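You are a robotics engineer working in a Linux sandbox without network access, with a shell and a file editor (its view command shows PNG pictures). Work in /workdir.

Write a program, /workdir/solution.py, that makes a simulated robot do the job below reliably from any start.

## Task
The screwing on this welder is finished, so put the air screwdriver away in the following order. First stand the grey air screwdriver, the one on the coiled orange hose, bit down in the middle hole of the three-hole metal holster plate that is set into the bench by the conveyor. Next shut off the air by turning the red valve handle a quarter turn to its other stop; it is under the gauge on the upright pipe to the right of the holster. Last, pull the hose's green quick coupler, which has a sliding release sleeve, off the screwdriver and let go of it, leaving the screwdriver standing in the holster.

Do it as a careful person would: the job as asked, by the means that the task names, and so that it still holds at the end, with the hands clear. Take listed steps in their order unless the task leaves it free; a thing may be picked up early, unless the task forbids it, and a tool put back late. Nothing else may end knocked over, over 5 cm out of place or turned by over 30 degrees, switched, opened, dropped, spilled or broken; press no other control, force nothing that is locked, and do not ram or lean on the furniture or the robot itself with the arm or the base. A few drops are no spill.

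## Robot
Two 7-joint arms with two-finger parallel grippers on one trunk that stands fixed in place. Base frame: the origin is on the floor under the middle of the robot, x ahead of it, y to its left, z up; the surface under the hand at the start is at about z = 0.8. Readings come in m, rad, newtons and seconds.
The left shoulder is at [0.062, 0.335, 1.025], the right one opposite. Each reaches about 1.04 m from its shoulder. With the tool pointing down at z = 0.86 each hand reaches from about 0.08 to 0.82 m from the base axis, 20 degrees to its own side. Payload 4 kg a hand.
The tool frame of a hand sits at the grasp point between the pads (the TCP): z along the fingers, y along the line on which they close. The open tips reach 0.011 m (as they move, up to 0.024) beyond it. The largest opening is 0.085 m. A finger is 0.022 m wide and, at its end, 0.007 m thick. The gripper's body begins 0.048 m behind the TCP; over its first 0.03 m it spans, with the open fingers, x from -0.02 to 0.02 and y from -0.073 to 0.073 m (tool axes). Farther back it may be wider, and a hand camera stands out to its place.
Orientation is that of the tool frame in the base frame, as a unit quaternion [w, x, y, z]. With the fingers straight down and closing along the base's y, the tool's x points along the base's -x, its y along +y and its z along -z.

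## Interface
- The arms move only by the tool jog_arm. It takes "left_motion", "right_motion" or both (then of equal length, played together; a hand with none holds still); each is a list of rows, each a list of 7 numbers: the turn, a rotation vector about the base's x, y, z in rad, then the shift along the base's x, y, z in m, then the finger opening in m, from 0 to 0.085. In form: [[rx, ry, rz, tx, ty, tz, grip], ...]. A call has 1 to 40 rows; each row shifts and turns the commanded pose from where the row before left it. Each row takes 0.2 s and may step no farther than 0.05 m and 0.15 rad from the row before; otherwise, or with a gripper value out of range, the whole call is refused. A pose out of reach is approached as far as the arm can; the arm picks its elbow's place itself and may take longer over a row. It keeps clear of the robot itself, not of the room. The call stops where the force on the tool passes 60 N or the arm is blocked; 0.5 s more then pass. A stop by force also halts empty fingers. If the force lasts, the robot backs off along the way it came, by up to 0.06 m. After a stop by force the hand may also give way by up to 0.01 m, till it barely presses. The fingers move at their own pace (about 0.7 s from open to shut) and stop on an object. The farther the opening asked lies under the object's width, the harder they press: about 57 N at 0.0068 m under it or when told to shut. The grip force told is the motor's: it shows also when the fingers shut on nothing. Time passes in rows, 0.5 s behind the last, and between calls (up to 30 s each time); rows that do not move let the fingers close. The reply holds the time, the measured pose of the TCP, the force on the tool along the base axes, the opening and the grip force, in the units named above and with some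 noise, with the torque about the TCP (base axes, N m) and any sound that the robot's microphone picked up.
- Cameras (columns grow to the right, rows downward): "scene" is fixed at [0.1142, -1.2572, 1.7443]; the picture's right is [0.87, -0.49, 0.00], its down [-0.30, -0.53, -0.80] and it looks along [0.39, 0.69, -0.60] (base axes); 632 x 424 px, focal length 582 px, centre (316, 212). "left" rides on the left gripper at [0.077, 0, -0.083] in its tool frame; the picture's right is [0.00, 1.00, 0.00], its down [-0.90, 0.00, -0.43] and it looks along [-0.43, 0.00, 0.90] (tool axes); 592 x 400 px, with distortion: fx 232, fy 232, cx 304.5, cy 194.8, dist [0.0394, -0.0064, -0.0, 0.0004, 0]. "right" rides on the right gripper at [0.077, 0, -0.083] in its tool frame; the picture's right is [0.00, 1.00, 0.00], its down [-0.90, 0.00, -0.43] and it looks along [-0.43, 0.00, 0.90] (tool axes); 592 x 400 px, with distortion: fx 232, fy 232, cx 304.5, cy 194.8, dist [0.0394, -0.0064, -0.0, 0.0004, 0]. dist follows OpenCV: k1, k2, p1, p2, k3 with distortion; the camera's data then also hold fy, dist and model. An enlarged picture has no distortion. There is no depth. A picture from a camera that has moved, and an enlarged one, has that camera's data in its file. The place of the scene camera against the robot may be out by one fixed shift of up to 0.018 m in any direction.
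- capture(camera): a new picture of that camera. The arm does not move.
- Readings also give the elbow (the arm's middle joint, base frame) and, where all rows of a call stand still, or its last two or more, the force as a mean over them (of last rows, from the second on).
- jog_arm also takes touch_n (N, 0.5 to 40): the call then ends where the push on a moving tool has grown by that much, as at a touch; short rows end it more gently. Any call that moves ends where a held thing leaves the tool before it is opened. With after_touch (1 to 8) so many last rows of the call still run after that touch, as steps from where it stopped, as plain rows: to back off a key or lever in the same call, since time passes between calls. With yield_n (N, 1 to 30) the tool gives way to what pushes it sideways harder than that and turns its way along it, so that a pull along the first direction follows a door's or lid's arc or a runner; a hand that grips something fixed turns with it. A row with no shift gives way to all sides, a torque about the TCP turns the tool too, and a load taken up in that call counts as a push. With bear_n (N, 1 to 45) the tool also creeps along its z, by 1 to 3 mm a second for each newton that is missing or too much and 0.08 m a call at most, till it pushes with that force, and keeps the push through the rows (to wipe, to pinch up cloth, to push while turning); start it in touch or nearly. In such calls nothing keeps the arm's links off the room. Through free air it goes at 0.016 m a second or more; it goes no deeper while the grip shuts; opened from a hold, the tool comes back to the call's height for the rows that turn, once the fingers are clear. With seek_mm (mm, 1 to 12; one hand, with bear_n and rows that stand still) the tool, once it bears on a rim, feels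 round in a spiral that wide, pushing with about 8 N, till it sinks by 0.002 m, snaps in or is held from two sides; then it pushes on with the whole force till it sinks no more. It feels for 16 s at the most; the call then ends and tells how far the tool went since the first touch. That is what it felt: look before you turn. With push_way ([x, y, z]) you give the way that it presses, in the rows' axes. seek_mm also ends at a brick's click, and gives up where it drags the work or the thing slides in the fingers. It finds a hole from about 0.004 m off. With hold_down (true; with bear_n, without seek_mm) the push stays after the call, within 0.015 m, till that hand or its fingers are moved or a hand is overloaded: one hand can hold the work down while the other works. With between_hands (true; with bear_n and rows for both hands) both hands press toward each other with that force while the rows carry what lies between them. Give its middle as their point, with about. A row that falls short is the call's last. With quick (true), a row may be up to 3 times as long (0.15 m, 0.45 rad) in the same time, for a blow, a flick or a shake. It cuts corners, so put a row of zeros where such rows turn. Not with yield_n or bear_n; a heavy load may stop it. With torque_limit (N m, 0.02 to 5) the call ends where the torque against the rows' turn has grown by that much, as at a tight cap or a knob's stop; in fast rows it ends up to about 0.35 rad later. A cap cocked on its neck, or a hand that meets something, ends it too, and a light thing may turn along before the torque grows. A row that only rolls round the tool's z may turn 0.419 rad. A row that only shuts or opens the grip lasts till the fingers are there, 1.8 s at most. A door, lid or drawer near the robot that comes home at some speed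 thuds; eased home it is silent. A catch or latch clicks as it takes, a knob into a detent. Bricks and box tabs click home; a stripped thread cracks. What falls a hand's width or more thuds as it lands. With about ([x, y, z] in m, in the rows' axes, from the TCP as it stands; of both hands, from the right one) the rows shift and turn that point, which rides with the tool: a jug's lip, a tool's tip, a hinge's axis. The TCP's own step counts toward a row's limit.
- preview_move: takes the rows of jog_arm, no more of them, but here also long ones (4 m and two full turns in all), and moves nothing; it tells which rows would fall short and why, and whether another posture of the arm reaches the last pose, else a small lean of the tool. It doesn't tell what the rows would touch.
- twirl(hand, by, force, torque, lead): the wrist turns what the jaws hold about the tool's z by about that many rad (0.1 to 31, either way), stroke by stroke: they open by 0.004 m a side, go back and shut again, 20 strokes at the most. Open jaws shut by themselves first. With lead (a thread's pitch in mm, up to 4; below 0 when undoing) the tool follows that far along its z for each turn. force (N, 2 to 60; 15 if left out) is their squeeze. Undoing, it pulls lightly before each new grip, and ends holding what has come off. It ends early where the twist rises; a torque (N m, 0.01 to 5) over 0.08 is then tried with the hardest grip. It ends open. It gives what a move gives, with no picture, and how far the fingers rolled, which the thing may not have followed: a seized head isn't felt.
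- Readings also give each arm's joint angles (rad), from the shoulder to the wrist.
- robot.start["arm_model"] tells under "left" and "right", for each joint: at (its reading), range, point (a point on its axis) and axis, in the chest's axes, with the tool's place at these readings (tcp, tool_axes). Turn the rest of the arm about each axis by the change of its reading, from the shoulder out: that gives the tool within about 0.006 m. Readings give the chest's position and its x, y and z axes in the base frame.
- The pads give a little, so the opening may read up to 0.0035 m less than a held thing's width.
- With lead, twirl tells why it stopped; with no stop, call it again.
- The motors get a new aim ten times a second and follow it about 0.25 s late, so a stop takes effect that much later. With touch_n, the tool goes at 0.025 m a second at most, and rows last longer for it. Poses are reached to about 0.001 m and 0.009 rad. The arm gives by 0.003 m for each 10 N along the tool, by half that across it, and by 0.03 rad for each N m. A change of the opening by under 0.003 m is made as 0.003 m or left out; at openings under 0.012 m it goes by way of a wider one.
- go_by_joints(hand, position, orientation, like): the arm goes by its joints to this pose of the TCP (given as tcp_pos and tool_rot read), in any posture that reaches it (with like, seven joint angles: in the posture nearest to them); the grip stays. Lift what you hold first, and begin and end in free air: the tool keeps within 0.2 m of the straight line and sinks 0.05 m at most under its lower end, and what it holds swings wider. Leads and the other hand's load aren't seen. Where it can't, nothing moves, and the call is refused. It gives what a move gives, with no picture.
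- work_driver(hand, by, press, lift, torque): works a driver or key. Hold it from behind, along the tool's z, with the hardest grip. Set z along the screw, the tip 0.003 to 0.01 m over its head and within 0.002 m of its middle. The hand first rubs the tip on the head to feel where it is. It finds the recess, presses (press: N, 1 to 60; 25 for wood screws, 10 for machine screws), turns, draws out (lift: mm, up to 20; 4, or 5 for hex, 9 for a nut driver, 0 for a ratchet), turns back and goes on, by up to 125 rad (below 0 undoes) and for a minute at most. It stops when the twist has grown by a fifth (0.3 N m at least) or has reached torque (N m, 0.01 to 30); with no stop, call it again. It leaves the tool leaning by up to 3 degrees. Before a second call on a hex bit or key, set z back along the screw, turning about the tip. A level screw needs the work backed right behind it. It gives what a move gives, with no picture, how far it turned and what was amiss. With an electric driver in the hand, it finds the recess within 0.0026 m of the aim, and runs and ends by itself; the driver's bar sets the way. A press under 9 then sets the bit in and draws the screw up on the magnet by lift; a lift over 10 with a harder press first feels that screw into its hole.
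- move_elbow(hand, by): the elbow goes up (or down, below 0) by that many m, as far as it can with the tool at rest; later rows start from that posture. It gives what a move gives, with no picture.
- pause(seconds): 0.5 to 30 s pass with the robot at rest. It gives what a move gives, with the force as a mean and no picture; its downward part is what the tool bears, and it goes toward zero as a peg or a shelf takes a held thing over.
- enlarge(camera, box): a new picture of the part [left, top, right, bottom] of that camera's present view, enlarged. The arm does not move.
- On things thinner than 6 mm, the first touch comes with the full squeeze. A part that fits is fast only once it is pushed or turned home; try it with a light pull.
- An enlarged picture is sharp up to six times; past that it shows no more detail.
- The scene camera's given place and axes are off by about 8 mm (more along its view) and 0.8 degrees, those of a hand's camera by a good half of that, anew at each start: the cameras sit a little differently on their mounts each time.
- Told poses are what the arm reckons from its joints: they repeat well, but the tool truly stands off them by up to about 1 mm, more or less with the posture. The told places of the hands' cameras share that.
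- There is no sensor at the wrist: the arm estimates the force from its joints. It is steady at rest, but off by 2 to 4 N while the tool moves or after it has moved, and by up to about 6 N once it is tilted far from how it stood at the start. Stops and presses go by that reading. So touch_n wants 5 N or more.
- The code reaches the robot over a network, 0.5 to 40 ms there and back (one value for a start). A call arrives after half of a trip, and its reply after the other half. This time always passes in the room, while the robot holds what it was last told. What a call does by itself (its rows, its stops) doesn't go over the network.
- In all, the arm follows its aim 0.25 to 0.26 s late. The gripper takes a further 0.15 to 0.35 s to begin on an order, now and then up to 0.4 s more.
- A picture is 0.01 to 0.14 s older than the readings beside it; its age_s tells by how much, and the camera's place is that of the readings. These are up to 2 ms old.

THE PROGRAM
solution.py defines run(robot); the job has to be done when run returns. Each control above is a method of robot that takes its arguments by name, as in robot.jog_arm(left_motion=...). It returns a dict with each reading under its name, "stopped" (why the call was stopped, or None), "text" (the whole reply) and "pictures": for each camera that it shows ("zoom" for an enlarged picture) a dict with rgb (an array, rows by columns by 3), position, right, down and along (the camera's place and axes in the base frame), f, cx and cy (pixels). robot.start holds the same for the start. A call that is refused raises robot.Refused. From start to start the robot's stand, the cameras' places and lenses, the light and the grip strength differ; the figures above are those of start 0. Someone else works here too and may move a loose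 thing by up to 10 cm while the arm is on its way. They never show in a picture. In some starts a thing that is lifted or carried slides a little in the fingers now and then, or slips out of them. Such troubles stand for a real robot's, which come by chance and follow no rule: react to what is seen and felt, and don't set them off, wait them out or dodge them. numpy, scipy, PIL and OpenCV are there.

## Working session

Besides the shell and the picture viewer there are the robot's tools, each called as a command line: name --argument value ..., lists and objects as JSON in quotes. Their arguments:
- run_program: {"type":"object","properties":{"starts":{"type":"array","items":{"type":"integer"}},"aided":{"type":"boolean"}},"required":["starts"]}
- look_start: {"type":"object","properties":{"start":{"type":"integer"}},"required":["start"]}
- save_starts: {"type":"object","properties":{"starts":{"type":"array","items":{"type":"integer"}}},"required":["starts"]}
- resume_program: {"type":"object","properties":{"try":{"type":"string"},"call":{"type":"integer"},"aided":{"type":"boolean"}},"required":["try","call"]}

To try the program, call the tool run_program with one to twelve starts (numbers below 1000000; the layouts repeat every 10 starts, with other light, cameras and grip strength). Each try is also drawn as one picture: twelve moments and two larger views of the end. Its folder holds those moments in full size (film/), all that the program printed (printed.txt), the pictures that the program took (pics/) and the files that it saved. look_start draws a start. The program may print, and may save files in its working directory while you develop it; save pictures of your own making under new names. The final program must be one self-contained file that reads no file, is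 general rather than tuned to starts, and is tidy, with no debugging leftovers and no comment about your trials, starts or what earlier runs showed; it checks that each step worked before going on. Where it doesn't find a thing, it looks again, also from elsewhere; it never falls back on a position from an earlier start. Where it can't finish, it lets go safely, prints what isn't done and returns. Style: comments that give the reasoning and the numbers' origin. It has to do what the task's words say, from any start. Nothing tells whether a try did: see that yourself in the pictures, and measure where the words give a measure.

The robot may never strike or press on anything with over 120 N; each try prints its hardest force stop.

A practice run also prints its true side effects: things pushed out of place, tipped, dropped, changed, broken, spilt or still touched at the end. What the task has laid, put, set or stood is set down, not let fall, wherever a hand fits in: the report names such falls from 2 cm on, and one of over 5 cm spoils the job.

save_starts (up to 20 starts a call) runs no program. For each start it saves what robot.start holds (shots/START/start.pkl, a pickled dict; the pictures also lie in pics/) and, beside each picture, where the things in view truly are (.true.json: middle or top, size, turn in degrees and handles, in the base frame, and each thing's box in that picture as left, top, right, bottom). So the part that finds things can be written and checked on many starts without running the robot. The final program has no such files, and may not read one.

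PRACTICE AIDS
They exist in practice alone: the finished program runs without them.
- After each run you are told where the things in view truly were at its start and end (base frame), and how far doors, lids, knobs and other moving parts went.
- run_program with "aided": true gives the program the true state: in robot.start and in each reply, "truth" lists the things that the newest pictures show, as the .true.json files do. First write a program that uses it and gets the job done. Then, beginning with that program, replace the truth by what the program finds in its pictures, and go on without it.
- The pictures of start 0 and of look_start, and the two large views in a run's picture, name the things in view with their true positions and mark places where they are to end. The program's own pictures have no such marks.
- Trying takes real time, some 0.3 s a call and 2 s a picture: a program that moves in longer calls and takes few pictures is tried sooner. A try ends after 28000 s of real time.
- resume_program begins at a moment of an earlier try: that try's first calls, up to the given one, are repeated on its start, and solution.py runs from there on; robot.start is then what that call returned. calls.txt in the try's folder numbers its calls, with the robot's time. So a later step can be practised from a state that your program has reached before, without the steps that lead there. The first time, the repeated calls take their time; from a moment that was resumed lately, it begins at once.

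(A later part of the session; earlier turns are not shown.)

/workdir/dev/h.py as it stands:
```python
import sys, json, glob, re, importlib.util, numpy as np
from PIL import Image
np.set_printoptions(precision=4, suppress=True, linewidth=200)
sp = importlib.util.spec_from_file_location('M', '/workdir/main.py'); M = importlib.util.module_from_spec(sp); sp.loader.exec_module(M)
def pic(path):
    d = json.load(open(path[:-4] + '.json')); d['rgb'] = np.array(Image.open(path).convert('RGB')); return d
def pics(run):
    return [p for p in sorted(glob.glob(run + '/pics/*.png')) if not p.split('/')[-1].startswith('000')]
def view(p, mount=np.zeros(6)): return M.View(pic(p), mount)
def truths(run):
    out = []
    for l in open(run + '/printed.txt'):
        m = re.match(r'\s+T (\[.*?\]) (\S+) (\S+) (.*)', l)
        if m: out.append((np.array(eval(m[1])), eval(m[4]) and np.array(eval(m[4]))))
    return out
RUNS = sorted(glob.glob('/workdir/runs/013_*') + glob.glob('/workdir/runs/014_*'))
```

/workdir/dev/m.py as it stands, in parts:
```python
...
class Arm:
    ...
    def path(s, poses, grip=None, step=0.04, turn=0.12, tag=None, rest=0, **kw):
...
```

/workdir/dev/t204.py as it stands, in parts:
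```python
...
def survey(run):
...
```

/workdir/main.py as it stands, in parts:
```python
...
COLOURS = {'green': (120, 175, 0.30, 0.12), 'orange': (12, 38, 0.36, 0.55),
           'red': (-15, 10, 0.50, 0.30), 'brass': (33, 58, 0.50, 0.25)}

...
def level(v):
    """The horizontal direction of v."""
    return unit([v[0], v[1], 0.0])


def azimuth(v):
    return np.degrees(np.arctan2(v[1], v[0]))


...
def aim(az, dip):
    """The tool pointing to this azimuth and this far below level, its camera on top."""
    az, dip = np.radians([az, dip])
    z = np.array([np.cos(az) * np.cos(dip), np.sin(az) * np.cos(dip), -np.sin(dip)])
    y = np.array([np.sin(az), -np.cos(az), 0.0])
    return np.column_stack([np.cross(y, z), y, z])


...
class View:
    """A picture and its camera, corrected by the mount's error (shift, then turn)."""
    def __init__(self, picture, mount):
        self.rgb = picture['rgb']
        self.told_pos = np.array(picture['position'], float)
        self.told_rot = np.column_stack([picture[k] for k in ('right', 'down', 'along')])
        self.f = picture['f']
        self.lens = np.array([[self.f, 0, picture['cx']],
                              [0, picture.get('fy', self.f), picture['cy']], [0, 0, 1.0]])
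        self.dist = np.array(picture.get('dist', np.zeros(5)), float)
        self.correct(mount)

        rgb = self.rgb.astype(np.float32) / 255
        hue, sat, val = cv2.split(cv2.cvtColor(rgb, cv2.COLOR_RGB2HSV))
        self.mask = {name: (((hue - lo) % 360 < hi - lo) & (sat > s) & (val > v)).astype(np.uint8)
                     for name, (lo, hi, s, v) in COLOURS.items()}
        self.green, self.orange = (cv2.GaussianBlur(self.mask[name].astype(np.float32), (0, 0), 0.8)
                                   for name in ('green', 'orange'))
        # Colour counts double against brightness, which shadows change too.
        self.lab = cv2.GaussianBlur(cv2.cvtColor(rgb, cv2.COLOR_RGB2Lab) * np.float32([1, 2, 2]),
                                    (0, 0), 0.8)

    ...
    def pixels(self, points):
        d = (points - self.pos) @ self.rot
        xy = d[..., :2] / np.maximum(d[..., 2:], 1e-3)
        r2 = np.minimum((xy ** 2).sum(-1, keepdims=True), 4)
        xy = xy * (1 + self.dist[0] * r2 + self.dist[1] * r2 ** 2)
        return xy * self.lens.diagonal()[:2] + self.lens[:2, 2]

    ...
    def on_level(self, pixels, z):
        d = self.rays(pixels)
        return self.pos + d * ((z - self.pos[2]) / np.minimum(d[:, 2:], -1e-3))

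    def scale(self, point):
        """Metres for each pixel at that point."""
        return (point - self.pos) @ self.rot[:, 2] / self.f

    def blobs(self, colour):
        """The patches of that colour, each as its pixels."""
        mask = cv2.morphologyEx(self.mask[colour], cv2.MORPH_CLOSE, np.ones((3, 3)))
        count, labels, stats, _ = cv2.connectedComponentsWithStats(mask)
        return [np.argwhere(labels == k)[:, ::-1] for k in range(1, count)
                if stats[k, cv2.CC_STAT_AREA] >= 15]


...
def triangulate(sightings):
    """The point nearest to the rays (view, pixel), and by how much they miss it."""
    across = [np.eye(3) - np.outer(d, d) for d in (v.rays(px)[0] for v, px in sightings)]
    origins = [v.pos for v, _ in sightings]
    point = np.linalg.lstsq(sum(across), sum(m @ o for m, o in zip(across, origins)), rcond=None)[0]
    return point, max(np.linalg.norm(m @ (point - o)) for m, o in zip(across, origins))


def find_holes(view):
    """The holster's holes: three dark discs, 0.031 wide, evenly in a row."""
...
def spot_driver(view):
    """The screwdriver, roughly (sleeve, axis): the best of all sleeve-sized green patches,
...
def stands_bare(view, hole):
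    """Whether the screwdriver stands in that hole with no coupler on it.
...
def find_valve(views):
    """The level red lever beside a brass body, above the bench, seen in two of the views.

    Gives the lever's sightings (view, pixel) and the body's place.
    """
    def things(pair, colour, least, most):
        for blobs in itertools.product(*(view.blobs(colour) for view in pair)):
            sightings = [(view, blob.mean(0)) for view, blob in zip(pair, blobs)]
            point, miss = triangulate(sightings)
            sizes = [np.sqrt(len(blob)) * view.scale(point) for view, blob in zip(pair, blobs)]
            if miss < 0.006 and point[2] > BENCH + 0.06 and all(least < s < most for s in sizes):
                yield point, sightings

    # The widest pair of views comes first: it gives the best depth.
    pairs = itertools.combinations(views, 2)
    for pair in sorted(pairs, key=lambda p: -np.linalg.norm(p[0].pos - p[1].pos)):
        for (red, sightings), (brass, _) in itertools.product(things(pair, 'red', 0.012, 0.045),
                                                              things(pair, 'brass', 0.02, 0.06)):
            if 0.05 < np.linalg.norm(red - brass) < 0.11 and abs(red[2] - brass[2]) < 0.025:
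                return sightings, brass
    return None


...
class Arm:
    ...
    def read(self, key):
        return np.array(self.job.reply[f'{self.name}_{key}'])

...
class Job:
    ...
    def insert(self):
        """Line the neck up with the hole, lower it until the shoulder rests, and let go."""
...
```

View /tmp/m.png

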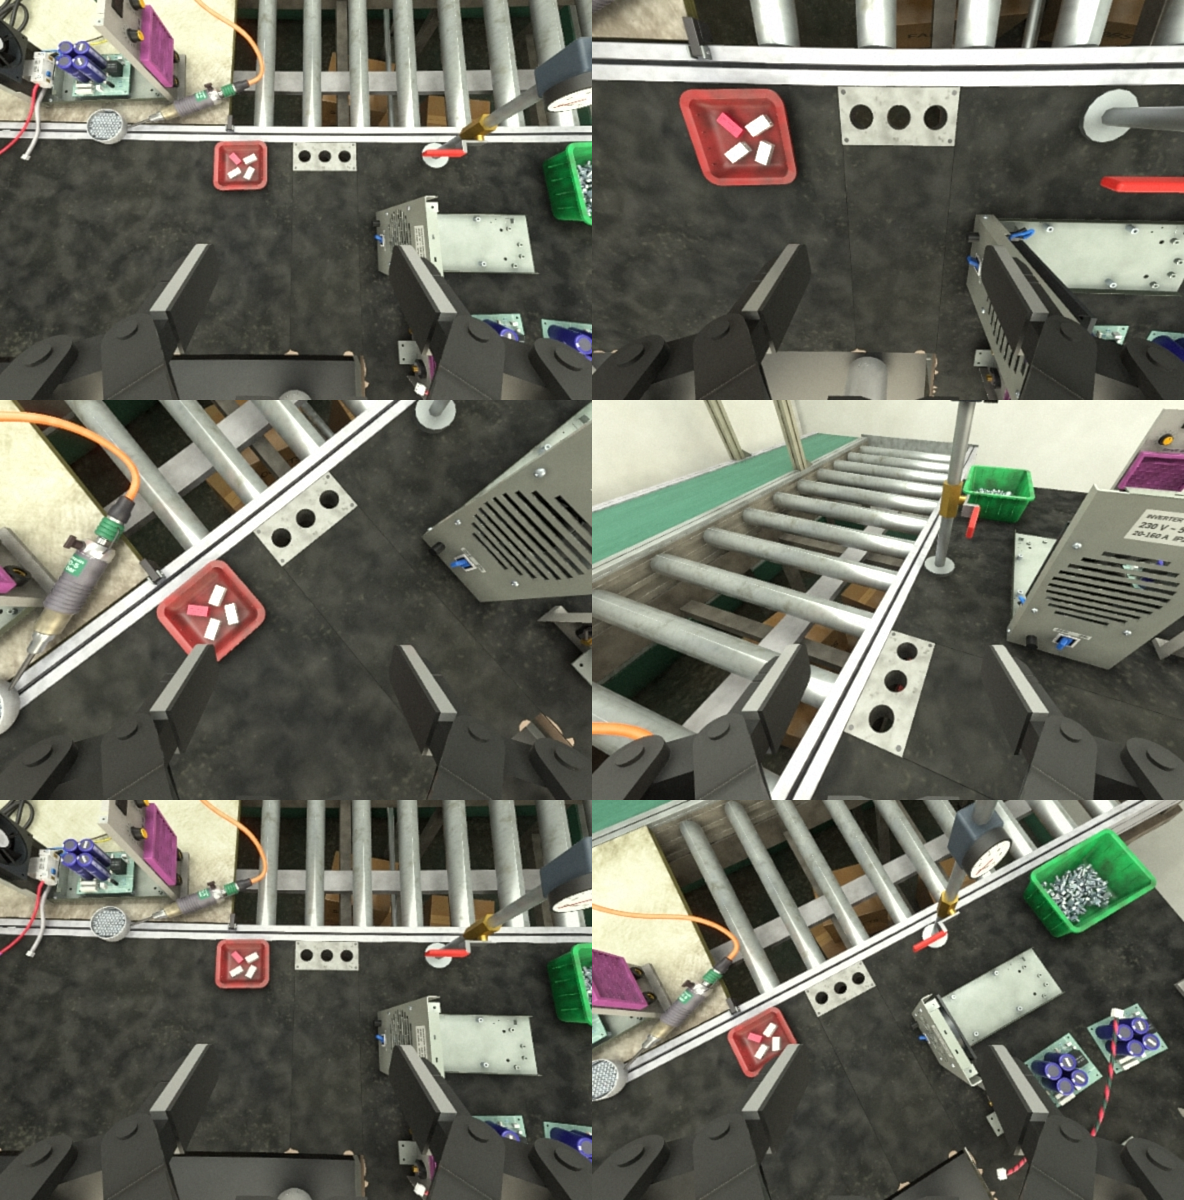

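```bash
cd /workdir; cat > dev/t204b.py <<'E'
import sys; sys.path.insert(0,'dev')
from t204 import *
import cv2
tiles=[]
for run in sorted(glob.glob('runs/022*')+glob.glob('runs/021*')):
    mount, holes, views, P, n = survey(run)
    brass = holes[1] + [0.0, -0.255, 0.14]; red = holes[1] + [-0.041, -0.198, 0.135]
    out = []
    for v in (views[0], views[3]):
        bb = min(v.blobs('brass'), key=lambda b: np.linalg.norm(b - v.pixels(brass), axis=1).min())
        rb = min(v.blobs('red'), key=lambda b: np.linalg.norm(b - v.pixels(red), axis=1).min())
        out.append((v, bb, rb))
        if run[-3:] in ('204','201','206'):
            c = v.pixels(brass).astype(int); im = v.rgb.copy(); im2 = im.copy(); im2[v.mask['brass']>0] = (0,0,255)
            pad = lambda a: np.pad(a, ((60,60),(60,60),(0,0)))[c[1]+10:c[1]+110, c[0]+10:c[0]+110]
            tiles.append(cv2.resize(np.hstack([pad(im), pad(im2)]), None, fx=3, fy=3, interpolation=cv2.INTER_NEAREST))
    pb, mb = M.triangulate([(v, b.mean(0)) for v, b, _ in out]); pr, mr = M.triangulate([(v, r.mean(0)) for v, _, r in out])
    print(run[-3:], 'brass miss %.4f' % mb, [round(np.sqrt(len(b))*v.scale(pb),3) for v,b,_ in out], 'red miss %.4f' % mr, [round(np.sqrt(len(r))*v.scale(pr),3) for v,_,r in out], pr-pb, round(np.linalg.norm(pr-pb),3))
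Image.fromarray(np.vstack([np.hstack(tiles[i:i+2]) for i in range(0,len(tiles),2)])).save('/tmp/m.png')
E
python3 dev/t204b.py | sed 's/np.float64//g'
```

```text
101 brass miss 0.0021 [(0.03), (0.037)] red miss 0.0001 [(0.028), (0.021)] [-0.0447  0.061  -0.0018] 0.076
102 brass miss 0.0001 [(0.036), (0.037)] red miss 0.0008 [(0.03), (0.022)] [-0.0418  0.0525 -0.0055] 0.067
103 brass miss 0.0027 [(0.039), (0.038)] red miss 0.0015 [(0.032), (0.022)] [-0.044   0.0582 -0.0035] 0.073
104 brass miss 0.0063 [(0.042), (0.037)] red miss 0.0000 [(0.027), (0.022)] [-0.047   0.0528 -0.0102] 0.071
105 brass miss 0.0013 [(0.038), (0.037)] red miss 0.0014 [(0.03), (0.023)] [-0.0426  0.0541 -0.004 ] 0.069
106 brass miss 0.0006 [(0.038), (0.039)] red miss 0.0004 [(0.032), (0.022)] [-0.0427  0.0568 -0.0039] 0.071
107 brass miss 0.0007 [(0.03), (0.034)] red miss 0.0007 [(0.027), (0.021)] [-0.0427  0.0548 -0.0045] 0.07
108 brass miss 0.0004 [(0.032), (0.037)] red miss 0.0013 [(0.031), (0.021)] [-0.0415  0.0548 -0.004 ] 0.069
109 brass miss 0.0025 [(0.036), (0.038)] red miss 0.0013 [(0.029), (0.023)] [-0.0437  0.0538 -0.0057] 0.07
110 brass miss 0.0008 [(0.033), (0.037)] red miss 0.0008 [(0.032), (0.021)] [-0.0435  0.0591 -0.0019] 0.073
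111 brass miss 0.0075 [(0.038), (0.036)] red miss 0.0006 [(0.027), (0.022)] [-0.0476  0.0554 -0.0075] 0.073
112 brass miss 0.0011 [(0.04), (0.036)] red miss 0.0003 [(0.028), (0.022)] [-0.0423  0.0514 -0.0053] 0.067
201 brass miss 0.0001 [(0.03), (0.036)] red miss 0.0009 [(0.027), (0.02)] [-0.0417  0.0572 -0.0026] 0.071
202 brass miss 0.0027 [(0.038), (0.036)] red miss 0.0015 [(0.029), (0.022)] [-0.043   0.0521 -0.0061] 0.068
203 brass miss 0.0001 [(0.041), (0.038)] red miss 0.0007 [(0.032), (0.021)] [-0.042   0.0546 -0.0043] 0.069
204 brass miss 0.0062 [(0.045), (0.038)] red miss 0.0007 [(0.03), (0.022)] [-0.0463  0.0511 -0.0096] 0.07
205 brass miss 0.0026 [(0.044), (0.037)] red miss 0.0009 [(0.031), (0.022)] [-0.0426  0.0434 -0.0108] 0.062
206 brass miss 0.0003 [(0.041), (0.037)] red miss 0.0011 [(0.032), (0.022)] [-0.042   0.0519 -0.0061] 0.067
207 brass miss 0.0019 [(0.038), (0.039)] red miss 0.0009 [(0.031), (0.023)] [-0.0431  0.0537 -0.0055] 0.069
208 brass miss 0.0015 [(0.036), (0.038)] red miss 0.0011 [(0.03), (0.021)] [-0.0427  0.0561 -0.0042] 0.071
209 brass miss 0.0023 [(0.029), (0.036)] red miss 0.0010 [(0.026), (0.021)] [-0.0441  0.0605 -0.001 ] 0.075
210 brass miss 0.0007 [(0.036), (0.036)] red miss 0.0013 [(0.032), (0.022)] [-0.0414  0.0509 -0.0064] 0.066
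211 brass miss 0.0009 [(0.033), (0.037)] red miss 0.0009 [(0.028), (0.022)] [-0.0428  0.0564 -0.003 ] 0.071
212 brass miss 0.0001 [(0.03), (0.033)] red miss 0.0009 [(0.028), (0.021)] [-0.0408  0.0563 -0.0017] 0.07
```

View /tmp/m.png

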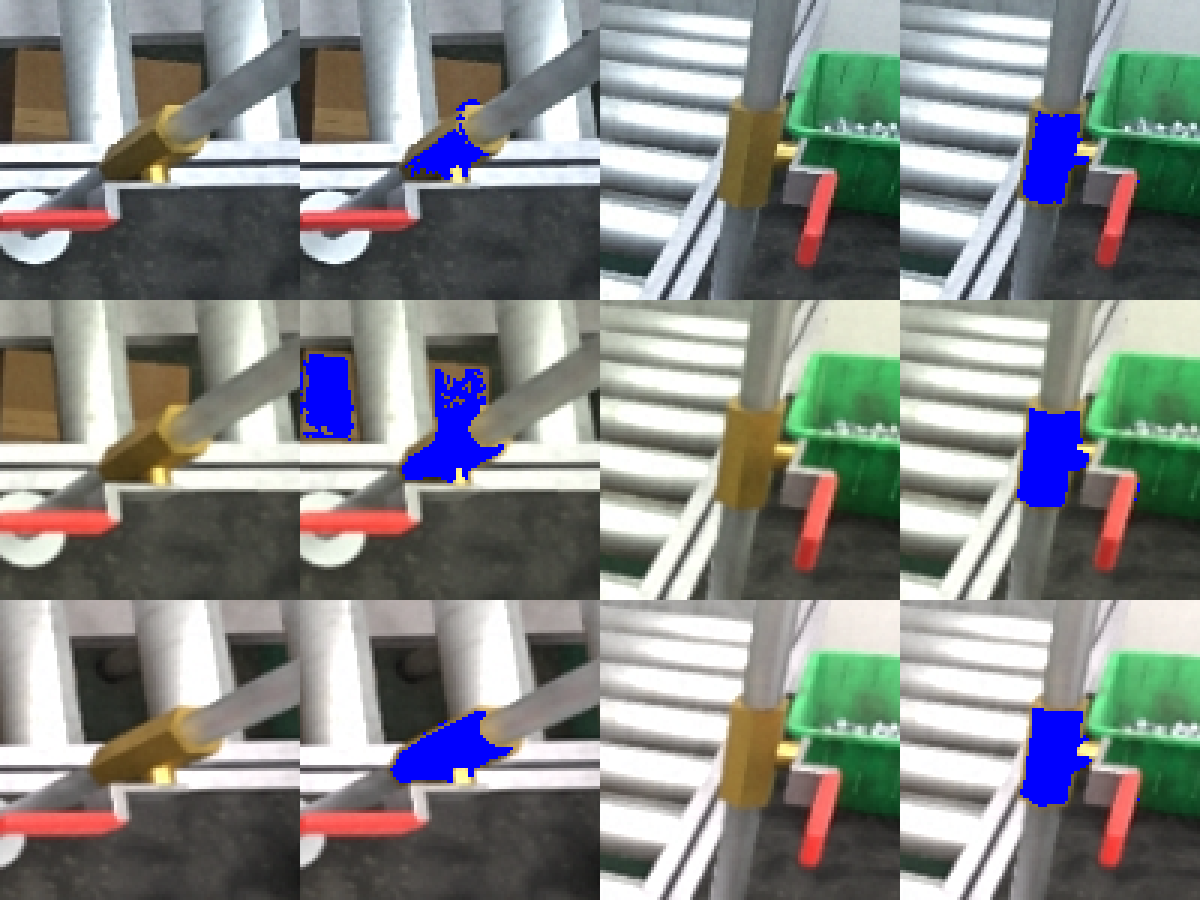

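```bash
cd /workdir; cp main.py dev/main_v3.py; python3 - <<'E'
s = open('main.py').read()
def rep(a, b):
    global s
    assert s.count(a) == 1, (s.count(a), a)
    s = s.replace(a, b)
rep("""    def things(pair, colour, least, most):
""", """    def things(pair, colour, least, most, slack):
""")
rep("""            if miss < 0.006 and point[2]""", """            if miss < slack and point[2]""")
rep("""        for (red, sightings), (brass, _) in itertools.product(things(pair, 'red', 0.012, 0.045),
                                                              things(pair, 'brass', 0.02, 0.06)):
            if 0.05 < np.linalg.norm(red - brass) < 0.11 and abs(red[2] - brass[2]) < 0.025:
""", """        levers = things(pair, 'red', 0.012, 0.045, 0.006)
        # The body need only be placed roughly: cardboard behind it can merge with it.
        bodies = things(pair, 'brass', 0.02, 0.065, 0.015)
        for (red, sightings), (brass, _) in itertools.product(levers, bodies):
            if 0.05 < np.linalg.norm(red - brass) < 0.11 and abs(red[2] - brass[2]) < 0.03:
""")
open('main.py', 'w').write(s)
E
cat > dev/stress.py <<'E'
import sys; sys.path.insert(0,'dev')
from t204 import *
from multiprocessing import Pool
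CASTS = {'none': (1,1,1), 'warm': (1.07,1,.93), 'cool': (.93,1,1.07), 'green': (.96,1.05,.96), 'pink': (1.04,.95,1.04), 'dim': (.8,.8,.8), 'bright': (1.2,1.2,1.2)}
def one(run):
    mount, holes, _, P, n = survey(run); out = []
    calls = open(run + '/calls.txt').read()
    for name, g in CASTS.items():
        def V(p):
            d = pic(p); d['rgb'] = np.clip(d['rgb'] * np.array(g), 0, 255).astype(np.uint8); return M.View(d, mount)
        views = [V(p) for p in P[0:8:2]]
        bad = []
        if M.find_holes(views[0]) is None: bad.append('holes0')
        k = sum(M.find_holes(V(p)) is not None for p in P[1:8:2])
        if k < 4: bad.append(f'holes{k}')
        fv = M.find_valve(views)
        if fv is None: bad.append('novalve')
        else:
            red = M.triangulate(fv[0])[0]
            if np.linalg.norm(red - holes[1] - [-0.041, -0.199, 0.135]) > 0.008 or (red - fv[1])[1] < 0.025: bad.append(('wrongvalve', red - holes[1], red - fv[1]))
        sp = M.spot_driver(views[0])
        if sp is None: bad.append('nodriver')
        elif np.linalg.norm(sp[0] - holes[1] - [0.158, 0.231, 0.018]) > 0.02: bad.append(('wrongdriver', sp))
        if not M.stands_bare(V(P[-1]), holes[1]): bad.append('bare')
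        if bad: out.append((name, bad))
    return run[-3:], out
if __name__ == '__main__':
    import cv2; cv2.setNumThreads(1)
    with Pool(4) as p:
        for r in p.imap(one, sorted(glob.glob('runs/022*') + glob.glob('runs/021*'))): print(r)
E
OMP_NUM_THREADS=1 timeout 550 python3 dev/stress.py
```

```text
('101', [])
('102', [])
('103', [('pink', ['novalve'])])
('104', [])
('105', [('pink', ['novalve'])])
('106', [])
('107', [])
('108', [])
('109', [])
('110', [('pink', ['novalve'])])
('111', [])
('112', [])
('201', [])
('202', [('cool', [('wrongvalve', array([-0.0395, -0.2057,  0.1244]), array([-0.0412,  0.0544, -0.011 ]))]), ('bright', [('wrongvalve', array([-0.0399, -0.2058,  0.1256]), array([-0.0409,  0.0458, -0.0139]))])])
('203', [])
('204', [])
('205', [])
('206', [('pink', ['novalve']), ('bright', [('wrongvalve', array([-0.0401, -0.2068,  0.1245]), array([-0.0404,  0.0441, -0.0157]))])])
('207', [])
('208', [])
('209', [('dim', ['novalve'])])
('210', [])
('211', [])
('212', [('dim', ['novalve'])])
```

```bash
cd /workdir; python3 - <<'E'
s = open('main.py').read()
def rep(a, b):
    global s
    assert s.count(a) == 1, (s.count(a), a)
    s = s.replace(a, b)
rep('''        """The patches of that colour, each as its pixels."""
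        mask = cv2.morphologyEx(self.mask[colour], cv2.MORPH_CLOSE, np.ones((3, 3)))
        count, labels, stats, _ = cv2.connectedComponentsWithStats(mask)
        return [np.argwhere(labels == k)[:, ::-1] for k in range(1, count)
                if stats[k, cv2.CC_STAT_AREA] >= 15]
''', '''        """The patches of that colour, each as its pixels. Those that the picture's edge
        cuts are left out, since their middle would be false."""
        mask = cv2.morphologyEx(self.mask[colour], cv2.MORPH_CLOSE, np.ones((3, 3)))
        count, labels, stats, _ = cv2.connectedComponentsWithStats(mask)
        cut = set(np.r_[labels[[0, -1]].ravel(), labels[:, [0, -1]].ravel()])
        return [np.argwhere(labels == k)[:, ::-1] for k in range(1, count)
                if stats[k, cv2.CC_STAT_AREA] >= 15 and k not in cut]
''')
open('main.py', 'w').write(s)
E
cat > dev/stress2.py <<'E'
import sys; sys.path.insert(0,'dev')
from t204 import *
from stress import CASTS
from multiprocessing import Pool
OPT = [(33,58,.5,.25), (33,58,.5,.18), (30,58,.5,.18), (28,58,.5,.18), (28,58,.45,.15), (30,58,.45,.18), (25,60,.45,.18)]
def one(run):
    mount, holes, _, P, n = survey(run); out = []
    D = [pic(p) for p in P[0:8:2]]
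    for o in OPT:
        M.COLOURS['brass'] = o; bad = []
        for name, g in CASTS.items():
            views = [M.View(dict(d, rgb=np.clip(d['rgb'] * np.array(g), 0, 255).astype(np.uint8)), mount) for d in D]
            fv = M.find_valve(views)
            if fv is None: bad.append((run[-3:], name, 'no'))
            else:
                red = M.triangulate(fv[0])[0]
                if np.linalg.norm(red - holes[1] - [-0.041, -0.199, 0.135]) > 0.008 or (red - fv[1])[1] < 0.02: bad.append((run[-3:], name, 'wrong', (red - holes[1]).round(3).tolist(), (red - fv[1]).round(3).tolist()))
        out.append(bad)
    return out
if __name__ == '__main__':
    import cv2; cv2.setNumThreads(1)
    with Pool(4) as p: R = p.map(one, sorted(glob.glob('runs/022*') + glob.glob('runs/021*')))
    for k, o in enumerate(OPT): print(o, sum((r[k] for r in R), []))
E
OMP_NUM_THREADS=1 timeout 550 python3 dev/stress2.py
```

```text
(33, 58, 0.5, 0.25) [('103', 'pink', 'no'), ('105', 'pink', 'no'), ('110', 'pink', 'no'), ('202', 'cool', 'wrong', [-0.039, -0.206, 0.124], [-0.041, 0.054, -0.011]), ('202', 'bright', 'wrong', [-0.04, -0.206, 0.126], [-0.041, 0.046, -0.014]), ('206', 'pink', 'no'), ('206', 'bright', 'wrong', [-0.04, -0.207, 0.125], [-0.04, 0.044, -0.016]), ('209', 'dim', 'no'), ('212', 'dim', 'no')]
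(33, 58, 0.5, 0.18) [('105', 'pink', 'no'), ('110', 'pink', 'no'), ('202', 'cool', 'wrong', [-0.039, -0.206, 0.124], [-0.039, 0.048, -0.013]), ('202', 'bright', 'wrong', [-0.04, -0.206, 0.126], [-0.041, 0.046, -0.014]), ('206', 'pink', 'no'), ('206', 'bright', 'wrong', [-0.04, -0.207, 0.125], [-0.04, 0.044, -0.016])]
(30, 58, 0.5, 0.18) [('202', 'cool', 'wrong', [-0.039, -0.206, 0.124], [-0.039, 0.048, -0.013]), ('202', 'bright', 'wrong', [-0.04, -0.206, 0.126], [-0.042, 0.038, -0.019]), ('206', 'bright', 'wrong', [-0.04, -0.207, 0.125], [-0.04, 0.044, -0.016])]
(28, 58, 0.5, 0.18) [('202', 'cool', 'wrong', [-0.039, -0.206, 0.124], [-0.039, 0.048, -0.013]), ('202', 'bright', 'wrong', [-0.04, -0.206, 0.126], [-0.042, 0.037, -0.02]), ('206', 'bright', 'wrong', [-0.04, -0.207, 0.125], [-0.04, 0.044, -0.016])]
(28, 58, 0.45, 0.15) [('202', 'cool', 'wrong', [-0.039, -0.206, 0.124], [-0.042, 0.038, -0.02]), ('202', 'bright', 'wrong', [-0.04, -0.206, 0.126], [-0.043, 0.036, -0.02]), ('206', 'bright', 'wrong', [-0.04, -0.207, 0.125], [-0.04, 0.044, -0.016])]
(30, 58, 0.45, 0.18) [('202', 'cool', 'wrong', [-0.039, -0.206, 0.124], [-0.042, 0.038, -0.02]), ('202', 'bright', 'wrong', [-0.04, -0.206, 0.126], [-0.043, 0.037, -0.02]), ('206', 'bright', 'wrong', [-0.04, -0.207, 0.125], [-0.04, 0.044, -0.016])]
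(25, 60, 0.45, 0.18) [('202', 'cool', 'wrong', [-0.039, -0.206, 0.124], [-0.042, 0.038, -0.02]), ('202', 'bright', 'wrong', [-0.04, -0.206, 0.126], [-0.043, 0.036, -0.02]), ('206', 'bright', 'wrong', [-0.04, -0.207, 0.125], [-0.04, 0.044, -0.016])]
```

```bash
cd /workdir; sed -i "s/'brass': (33, 58, 0.50, 0.25)/'brass': (30, 58, 0.50, 0.18)/" main.py
cat > dev/stress3.py <<'E'
import sys; sys.path.insert(0,'dev')
from t204 import *
from stress import CASTS
from multiprocessing import Pool
OPT = [(-15,10,.5,.3), (-15,10,.45,.3), (-15,10,.4,.3), (-15,10,.35,.3), (-18,12,.4,.3)]
def one(run):
    mount, holes, _, P, n = survey(run); out = []
    D = [pic(p) for p in P[0:8:2]]
    nominal = holes[1] + [-0.041, -0.199, 0.135]
    Z = [d for d in map(pic, P) if 'dist' not in d or not np.any(d['dist'])]
    look = nominal + [-0.08, 0.09, 0.21] + M.aim(-45, 35) @ M.CAMERA
    Z = [d for d in Z if np.linalg.norm(np.array(d['position']) - look) < 0.02]
    assert len(Z) == 2, len(Z)
    for o in OPT:
        M.COLOURS['red'] = o; res = []
        for name, g in CASTS.items():
            V = lambda d: M.View(dict(d, rgb=np.clip(d['rgb'] * np.array(g), 0, 255).astype(np.uint8)), mount)
            fv = M.find_valve([V(d) for d in D])
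            if fv is None: res.append([np.nan]*8); continue
            red0 = M.triangulate(fv[0])[0]
            def patch(v, near):
                bl = [b for b in v.blobs('red') if 0.012 < np.sqrt(len(b)) * v.scale(near) < 0.05]
                return min(bl, key=lambda b: np.linalg.norm(b.mean(0) - v.pixels(near)))
            v = V(Z[0]); b = patch(v, red0)
            red = M.triangulate(fv[0] + [(v, b.mean(0))])[0]
            o_ = M.level(np.linalg.eigh(np.cov(v.on_level(b, red[2]).T))[1][:, -1]); o_ *= np.sign(o_ @ (red - fv[1]))
            pivot = red - M.RED_MIDDLE * o_
            arcp = lambda a: pivot + M.RED_MIDDLE * (np.cos(np.radians(a)) * o_ + np.sin(np.radians(a)) * M.UP)
            v = V(Z[1]); b = patch(v, arcp(60)); A = np.arange(101)
            ang = A[np.linalg.norm(v.pixels(np.array([arcp(a) for a in A])) - b.mean(0), axis=1).argmin()]
            res.append([*(1000 * (red0 - nominal)), *(1000 * (red - nominal)), M.azimuth(o_), ang])
        out.append(res)
    return out
if __name__ == '__main__':
    import cv2; cv2.setNumThreads(1)
    with Pool(4) as p: R = np.array(p.map(one, sorted(glob.glob('runs/022*') + glob.glob('runs/021*'))))
    for k, o in enumerate(OPT):
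        x = R[:, k].reshape(-1, 8)
        print(o, 'miss', np.isnan(x[:,0]).sum(), '\n  min', np.nanmin(x, 0).round(1), '\n  max', np.nanmax(x, 0).round(1), '\n  mean', np.nanmean(x, 0).round(1))
E
OMP_NUM_THREADS=1 timeout 550 python3 dev/stress3.py
```

```text
(-15, 10, 0.5, 0.3) miss 0 
  min [ -1.7  -7.8 -10.6  -2.5   3.2  -3.4  89.9  94. ] 
  max [ 1.5  4.2  2.2  0.3  7.3  5.8 91.1 96. ] 
  mean [-0.5 -0.1 -0.8 -1.3  5.6  2.9 90.4 94.8]
(-15, 10, 0.45, 0.3) miss 0 
  min [-1.8 -3.2 -6.8 -2.5  3.5 -3.4 89.9 94. ] 
  max [ 1.6  3.8  2.6  0.3  7.3  5.4 91.1 96. ] 
  mean [-0.5  0.1 -0.3 -1.4  5.7  3.3 90.4 94.7]
(-15, 10, 0.4, 0.3) miss 0 
  min [-1.8 -3.3 -6.8 -2.4  3.5 -3.4 89.9 94. ] 
  max [ 1.6  4.   2.9  0.4  7.4  5.3 91.1 96. ] 
  mean [-0.5  0.3 -0.1 -1.4  5.8  3.4 90.4 94.7]
(-15, 10, 0.35, 0.3) miss 0 
  min [-1.9 -2.7 -6.8 -2.4  3.5 -3.4 89.9 93. ] 
  max [ 1.6  4.9  3.5  0.4  7.2  5.4 91.1 96. ] 
  mean [-0.5  0.6  0.1 -1.3  5.8  3.4 90.4 94.7]
(-18, 12, 0.4, 0.3) miss 0 
  min [-1.9 -3.3 -3.2 -2.5  3.8  0.5 89.9 94. ] 
  max [ 1.5  4.3  3.3  0.2  7.5  5.4 91.1 96. ] 
  mean [-0.5  0.4  0.1 -1.4  5.8  3.6 90.4 94.6]
```

```bash
cd /workdir; sed -i "s/'red': (-15, 10, 0.50, 0.30)/'red': (-18, 12, 0.40, 0.30)/" main.py; grep -n -A2 "^COLOURS" main.py; OMP_NUM_THREADS=1 timeout 550 python3 dev/stress.py | grep -v "\[\])"; awk 'length>100{print FNR": "length}' main.py; cp main.py solution.py
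```

```text
56:COLOURS = {'green': (120, 175, 0.30, 0.12), 'orange': (12, 38, 0.36, 0.55),
57-           'red': (-18, 12, 0.40, 0.30), 'brass': (30, 58, 0.50, 0.18)}
58-
```

run_program --starts '[3301,4412,5523,6634,7745,8856,9967,10078,21189,32290,43305,54416]'

```text
start 3301: the program ran to its end; ended at 197 s after 91 calls; force stops 0; side effects: none; picture: runs/023_start3301/film.png
truly, at the start (base frame, m): air screwdriver middle [0.74, -0.081, 0.819], turned 23.0 degrees; red air valve middle [0.586, -0.603, 0.94], turned to 90.0 degrees (shut 0.0, open 90.0); green quick coupler middle [0.787, -0.18, 0.818], turned 23.0 degrees; first spare panel arc force wire connector middle [0.277, -0.535, 1.054], turned -136.0 degrees; first spare panel lamp wire connector middle [0.26, -0.488, 1.009], turned -117.0 degrees; first spare panel arc force twisted wires middle [0.265, -0.55, 1.018]; first spare panel lamp twisted wires middle [0.257, -0.522, 1.002]; first spare panel meter twisted wires middle [0.29, -0.61, 1.044]; first spare panel current twisted wires middle [0.231, -0.566, 1.015]; bare chassis fan rotor middle [0.434, -0.526, 0.923], turned to -0.0 degrees (shut 0.0, open 360.0); first spare panel meter wire connector middle [0.367, -0.687, 1.06], turned 164.0 degrees; first spare panel current wire connector middle [0.227, -0.602, 1.022], turned -109.0 degrees; first spare panel arc force knob middle [0.264, -0.582, 0.96], turned to 0.0 degrees (shut -135.0, open 135.0); first spare panel current knob middle [0.197, -0.582, 0.96], turned to 0.0 degrees (shut -135.0, open 135.0); bare chassis breaker toggle middle [0.435, -0.501, 0.838], turned to -25.0 degrees (shut -25.0, open 25.0); connector housing middle [0.578, -0.186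, 0.808], turned -56.0 degrees
truly, at the end (base frame, m): air screwdriver middle [0.621, -0.397, 0.835], turned 96.0 degrees; driver holster top [0.62, -0.395, 0.755], turned -90.0 degrees; red air valve middle [0.586, -0.65, 0.987], turned to -0.0 degrees (shut 0.0, open 90.0); green quick coupler middle [0.768, -0.138, 0.813], turned -16.0 degrees; first spare panel arc force wire connector middle [0.277, -0.535, 1.054], turned -136.0 degrees; first spare panel lamp wire connector middle [0.26, -0.488, 1.009], turned -117.0 degrees; first spare panel lamp twisted wires middle [0.257, -0.522, 1.002]; first spare panel arc force twisted wires middle [0.265, -0.55, 1.018]; first spare panel meter twisted wires middle [0.29, -0.61, 1.044]; bare chassis fan rotor middle [0.434, -0.526, 0.923], turned to -0.0 degrees (shut 0.0, open 360.0); first spare panel current twisted wires middle [0.231, -0.566, 1.015]; gauge needle middle [0.587, -0.654, 1.092], turned to -0.0 degrees (shut 0.0, open 163.0); first spare panel current wire connector middle [0.227, -0.602, 1.022], turned -109.0 degrees; first spare panel meter wire connector middle [0.367, -0.687, 1.06], turned 164.0 degrees; first spare panel arc force knob middle [0.264, -0.582, 0.96], turned to 0.0 degrees (shut -135.0, open 135.0); driver direction switch middle [0.623, -0.37, 0.89], turned to 0.0 degrees (shut 0.0, open 90.0)
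truly, parts that move: red air valve turns from 0 (shut) to 90 (open) degrees: 90 at the start, -0 to 90 on the way, -0 at the end; bare chassis fan rotor turns from 0 (shut) to 360 (open) degrees: -0 at the start, -0 to -0 on the way, -0 at the end; first spare panel arc force knob turns from -135 (shut) to 135 (open) degrees: 0 at the start, 0 to 0 on the way, 0 at the end; first spare panel current knob turns from -135 (shut) to 135 (open) degrees: 0 at the start, 0 to 0 on the way, 0 at the end; bare chassis breaker toggle turns from -25 (shut) to 25 (open) degrees: -25 at the start, -25 to -25 on the way, -25 at the end; gauge needle turns from 0 (shut) to 163 (open) degrees: 162 at the start, -0 to 162 on the way, -0 at the end; right pallet stop turns from 0 (shut) to 175 (open) degrees: -0 at the start, -0 to -0 on the way, -0 at the end; coupler sleeve slides from 0 (shut) to 4 (open) mm: -0 at the start, -0 to 4 on the way, -0 at the end
Done: finding the holster and the valve.
Done: standing the screwdriver in the holster.
Done: shutting off the air.
Done: pulling off the coupler.

start 4412: the program ran to its end; ended at 194 s after 95 calls; force stops 0; side effects: none; picture: runs/023_start4412/film.png
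truly, at the start (base frame, m): air screwdriver middle [0.74, -0.131, 0.819], turned 23.0 degrees; driver holster top [0.62, -0.445, 0.755], turned -90.0 degrees; red air valve middle [0.586, -0.653, 0.94], turned to 90.0 degrees (shut 0.0, open 90.0); green quick coupler middle [0.787, -0.23, 0.818], turned 23.0 degrees; first spare panel arc force wire connector middle [0.277, -0.585, 1.054], turned -136.0 degrees; first spare panel lamp wire connector middle [0.26, -0.538, 1.009], turned -117.0 degrees; first spare panel lamp twisted wires middle [0.257, -0.572, 1.002]; first spare panel arc force twisted wires middle [0.265, -0.6, 1.018]; first spare panel meter twisted wires middle [0.29, -0.66, 1.044]; first spare panel current twisted wires middle [0.231, -0.616, 1.015]; first spare panel current wire connector middle [0.227, -0.652, 1.022], turned -109.0 degrees; bare chassis fan rotor middle [0.434, -0.576, 0.923], turned to -0.0 degrees (shut 0.0, open 360.0); first spare panel arc force knob middle [0.264, -0.632, 0.96], turned to 0.0 degrees (shut -135.0, open 135.0); first spare panel meter wire connector middle [0.367, -0.737, 1.06], turned 164.0 degrees; first spare panel current knob middle [0.197, -0.632, 0.96], turned to 0.0 degrees (shut -135.0, open 135.0); front panel middle [0.23, -0.612, 0.905], turned -90.0 degrees
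truly, at the end (base frame, m): air screwdriver middle [0.621, -0.444, 0.835], turned 92.0 degrees; driver holster top [0.62, -0.445, 0.755], turned -90.0 degrees; red air valve middle [0.586, -0.7, 0.987], turned to -0.0 degrees (shut 0.0, open 90.0); green quick coupler middle [0.763, -0.183, 0.813], turned -17.0 degrees; first spare panel arc force wire connector middle [0.277, -0.585, 1.054], turned -136.0 degrees; first spare panel lamp twisted wires middle [0.257, -0.572, 1.002]; first spare panel arc force twisted wires middle [0.265, -0.6, 1.018]; bare chassis fan rotor middle [0.434, -0.576, 0.923], turned to -0.0 degrees (shut 0.0, open 360.0); first spare panel meter twisted wires middle [0.29, -0.66, 1.044]; brass nut middle [0.54, 0.38, 0.807], turned -80.0 degrees; hex bolt middle [0.56, 0.375, 0.808], turned -74.0 degrees; first spare panel current twisted wires middle [0.231, -0.616, 1.015]; hex bolt middle [0.545, 0.395, 0.808], turned -109.0 degrees; red bolt tray middle [0.569, 0.388, 0.811], turned -91.0 degrees; hex bolt middle [0.58, 0.396, 0.808], turned 155.0 degrees; hex bolt middle [0.595, 0.385, 0.808], turned 149.0 degrees
truly, parts that move: red air valve turns from 0 (shut) to 90 (open) degrees: 90 at the start, -0 to 90 on the way, -0 at the end; bare chassis fan rotor turns from 0 (shut) to 360 (open) degrees: -0 at the start, -0 to -0 on the way, -0 at the end; first spare panel arc force knob turns from -135 (shut) to 135 (open) degrees: 0 at the start, 0 to 0 on the way, 0 at the end; first spare panel current knob turns from -135 (shut) to 135 (open) degrees: 0 at the start, 0 to 0 on the way, 0 at the end; bare chassis breaker toggle turns from -25 (shut) to 25 (open) degrees: -25 at the start, -25 to -25 on the way, -25 at the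 end; right pallet stop turns from 0 (shut) to 175 (open) degrees: -0 at the start, -0 to -0 on the way, -0 at the end; coupler sleeve slides from 0 (shut) to 4 (open) mm: -0 at the start, -0 to 4 on the way, -0 at the end; driver direction switch turns from 0 (shut) to 90 (open) degrees: 0 at the start, 0 to 0 on the way, 0 at the end
Done: finding the holster and the valve.
Done: standing the screwdriver in the holster.
Done: shutting off the air.
Done: pulling off the coupler.

start 5523: the program ran to its end; ended at 242 s after 118 calls; force stops 0; side effects: none; picture: runs/023_start5523/film.png
truly, at the start (base frame, m): air screwdriver middle [0.74, -0.181, 0.819], turned 23.0 degrees; red air valve middle [0.586, -0.703, 0.94], turned to 90.0 degrees (shut 0.0, open 90.0); green quick coupler middle [0.787, -0.28, 0.818], turned 23.0 degrees; first spare panel arc force wire connector middle [0.277, -0.635, 1.054], turned -136.0 degrees; first spare panel lamp wire connector middle [0.26, -0.588, 1.009], turned -117.0 degrees; first spare panel lamp twisted wires middle [0.257, -0.622, 1.002]; first spare panel arc force twisted wires middle [0.265, -0.65, 1.018]; first spare panel meter twisted wires middle [0.29, -0.71, 1.044]; first spare panel current twisted wires middle [0.231, -0.666, 1.015]; first spare panel current wire connector middle [0.227, -0.702, 1.022], turned -109.0 degrees; first spare panel arc force knob middle [0.264, -0.682, 0.96], turned to 0.0 degrees (shut -135.0, open 135.0); bare chassis fan rotor middle [0.434, -0.626, 0.923], turned to -0.0 degrees (shut 0.0, open 360.0); first spare panel meter wire connector middle [0.367, -0.787, 1.06], turned 164.0 degrees; first spare panel current knob middle [0.197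, -0.682, 0.96], turned to 0.0 degrees (shut -135.0, open 135.0); front panel middle [0.23, -0.662, 0.905], turned -90.0 degrees; current knob middle [0.787, -0.146, 0.96], turned to 0.0 degrees (shut -135.0, open 135.0)
truly, at the end (base frame, m): air screwdriver middle [0.62, -0.496, 0.835], turned 100.0 degrees; driver holster top [0.62, -0.495, 0.755], turned -90.0 degrees; red air valve middle [0.586, -0.75, 0.987], turned to -0.0 degrees (shut 0.0, open 90.0); green quick coupler middle [0.765, -0.233, 0.813], turned -18.0 degrees; first spare panel arc force wire connector middle [0.277, -0.635, 1.054], turned -136.0 degrees; brass nut middle [0.54, 0.33, 0.807], turned -80.0 degrees; hex bolt middle [0.545, 0.345, 0.808], turned -109.0 degrees; hex bolt middle [0.56, 0.325, 0.808], turned -74.0 degrees; red bolt tray middle [0.569, 0.338, 0.811], turned -91.0 degrees; hex bolt middle [0.58, 0.346, 0.808], turned 155.0 degrees; brass nut middle [0.569, 0.353, 0.807], turned 172.0 degrees; hex bolt middle [0.595, 0.335, 0.808], turned 149.0 degrees; first spare panel lamp twisted wires middle [0.257, -0.622, 1.002]; first spare panel arc force twisted wires middle [0.265, -0.65, 1.018]; spade terminal middle [0.607, 0.263, 0.803], turned 135.0 degrees; driver direction switch middle [0.62, -0.469, 0.89], turned to 0.9 degrees (shut 0.0, open 90.0)
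truly, parts that move: red air valve turns from 0 (shut) to 90 (open) degrees: 90 at the start, -0 to 90 on the way, -0 at the end; first spare panel arc force knob turns from -135 (shut) to 135 (open) degrees: 0 at the start, 0 to 0 on the way, 0 at the end; bare chassis fan rotor turns from 0 (shut) to 360 (open) degrees: -0 at the start, -0 to -0 on the way, -0 at the end; first spare panel current knob turns from -135 (shut) to 135 (open) degrees: 0 at the start, 0 to 0 on the way, 0 at the end; current knob turns from -135 (shut) to 135 (open) degrees: 0 at the start, 0 to 0 on the way, 0 at the end; bare chassis breaker toggle turns from -25 (shut) to 25 (open) degrees: -25 at the start, -25 to -25 on the way, -25 at the end; right pallet stop turns from 0 (shut) to 175 (open) degrees: -0 at the start, -0 to -0 on the way, -0 at the end; coupler sleeve slides from 0 (shut) to 4 (open) mm: -0 at the start, -0 to 4 on the way, -0 at the end
Done: finding the holster and the valve.
Done: standing the screwdriver in the holster.
Done: shutting off the air.
Done: pulling off the coupler.

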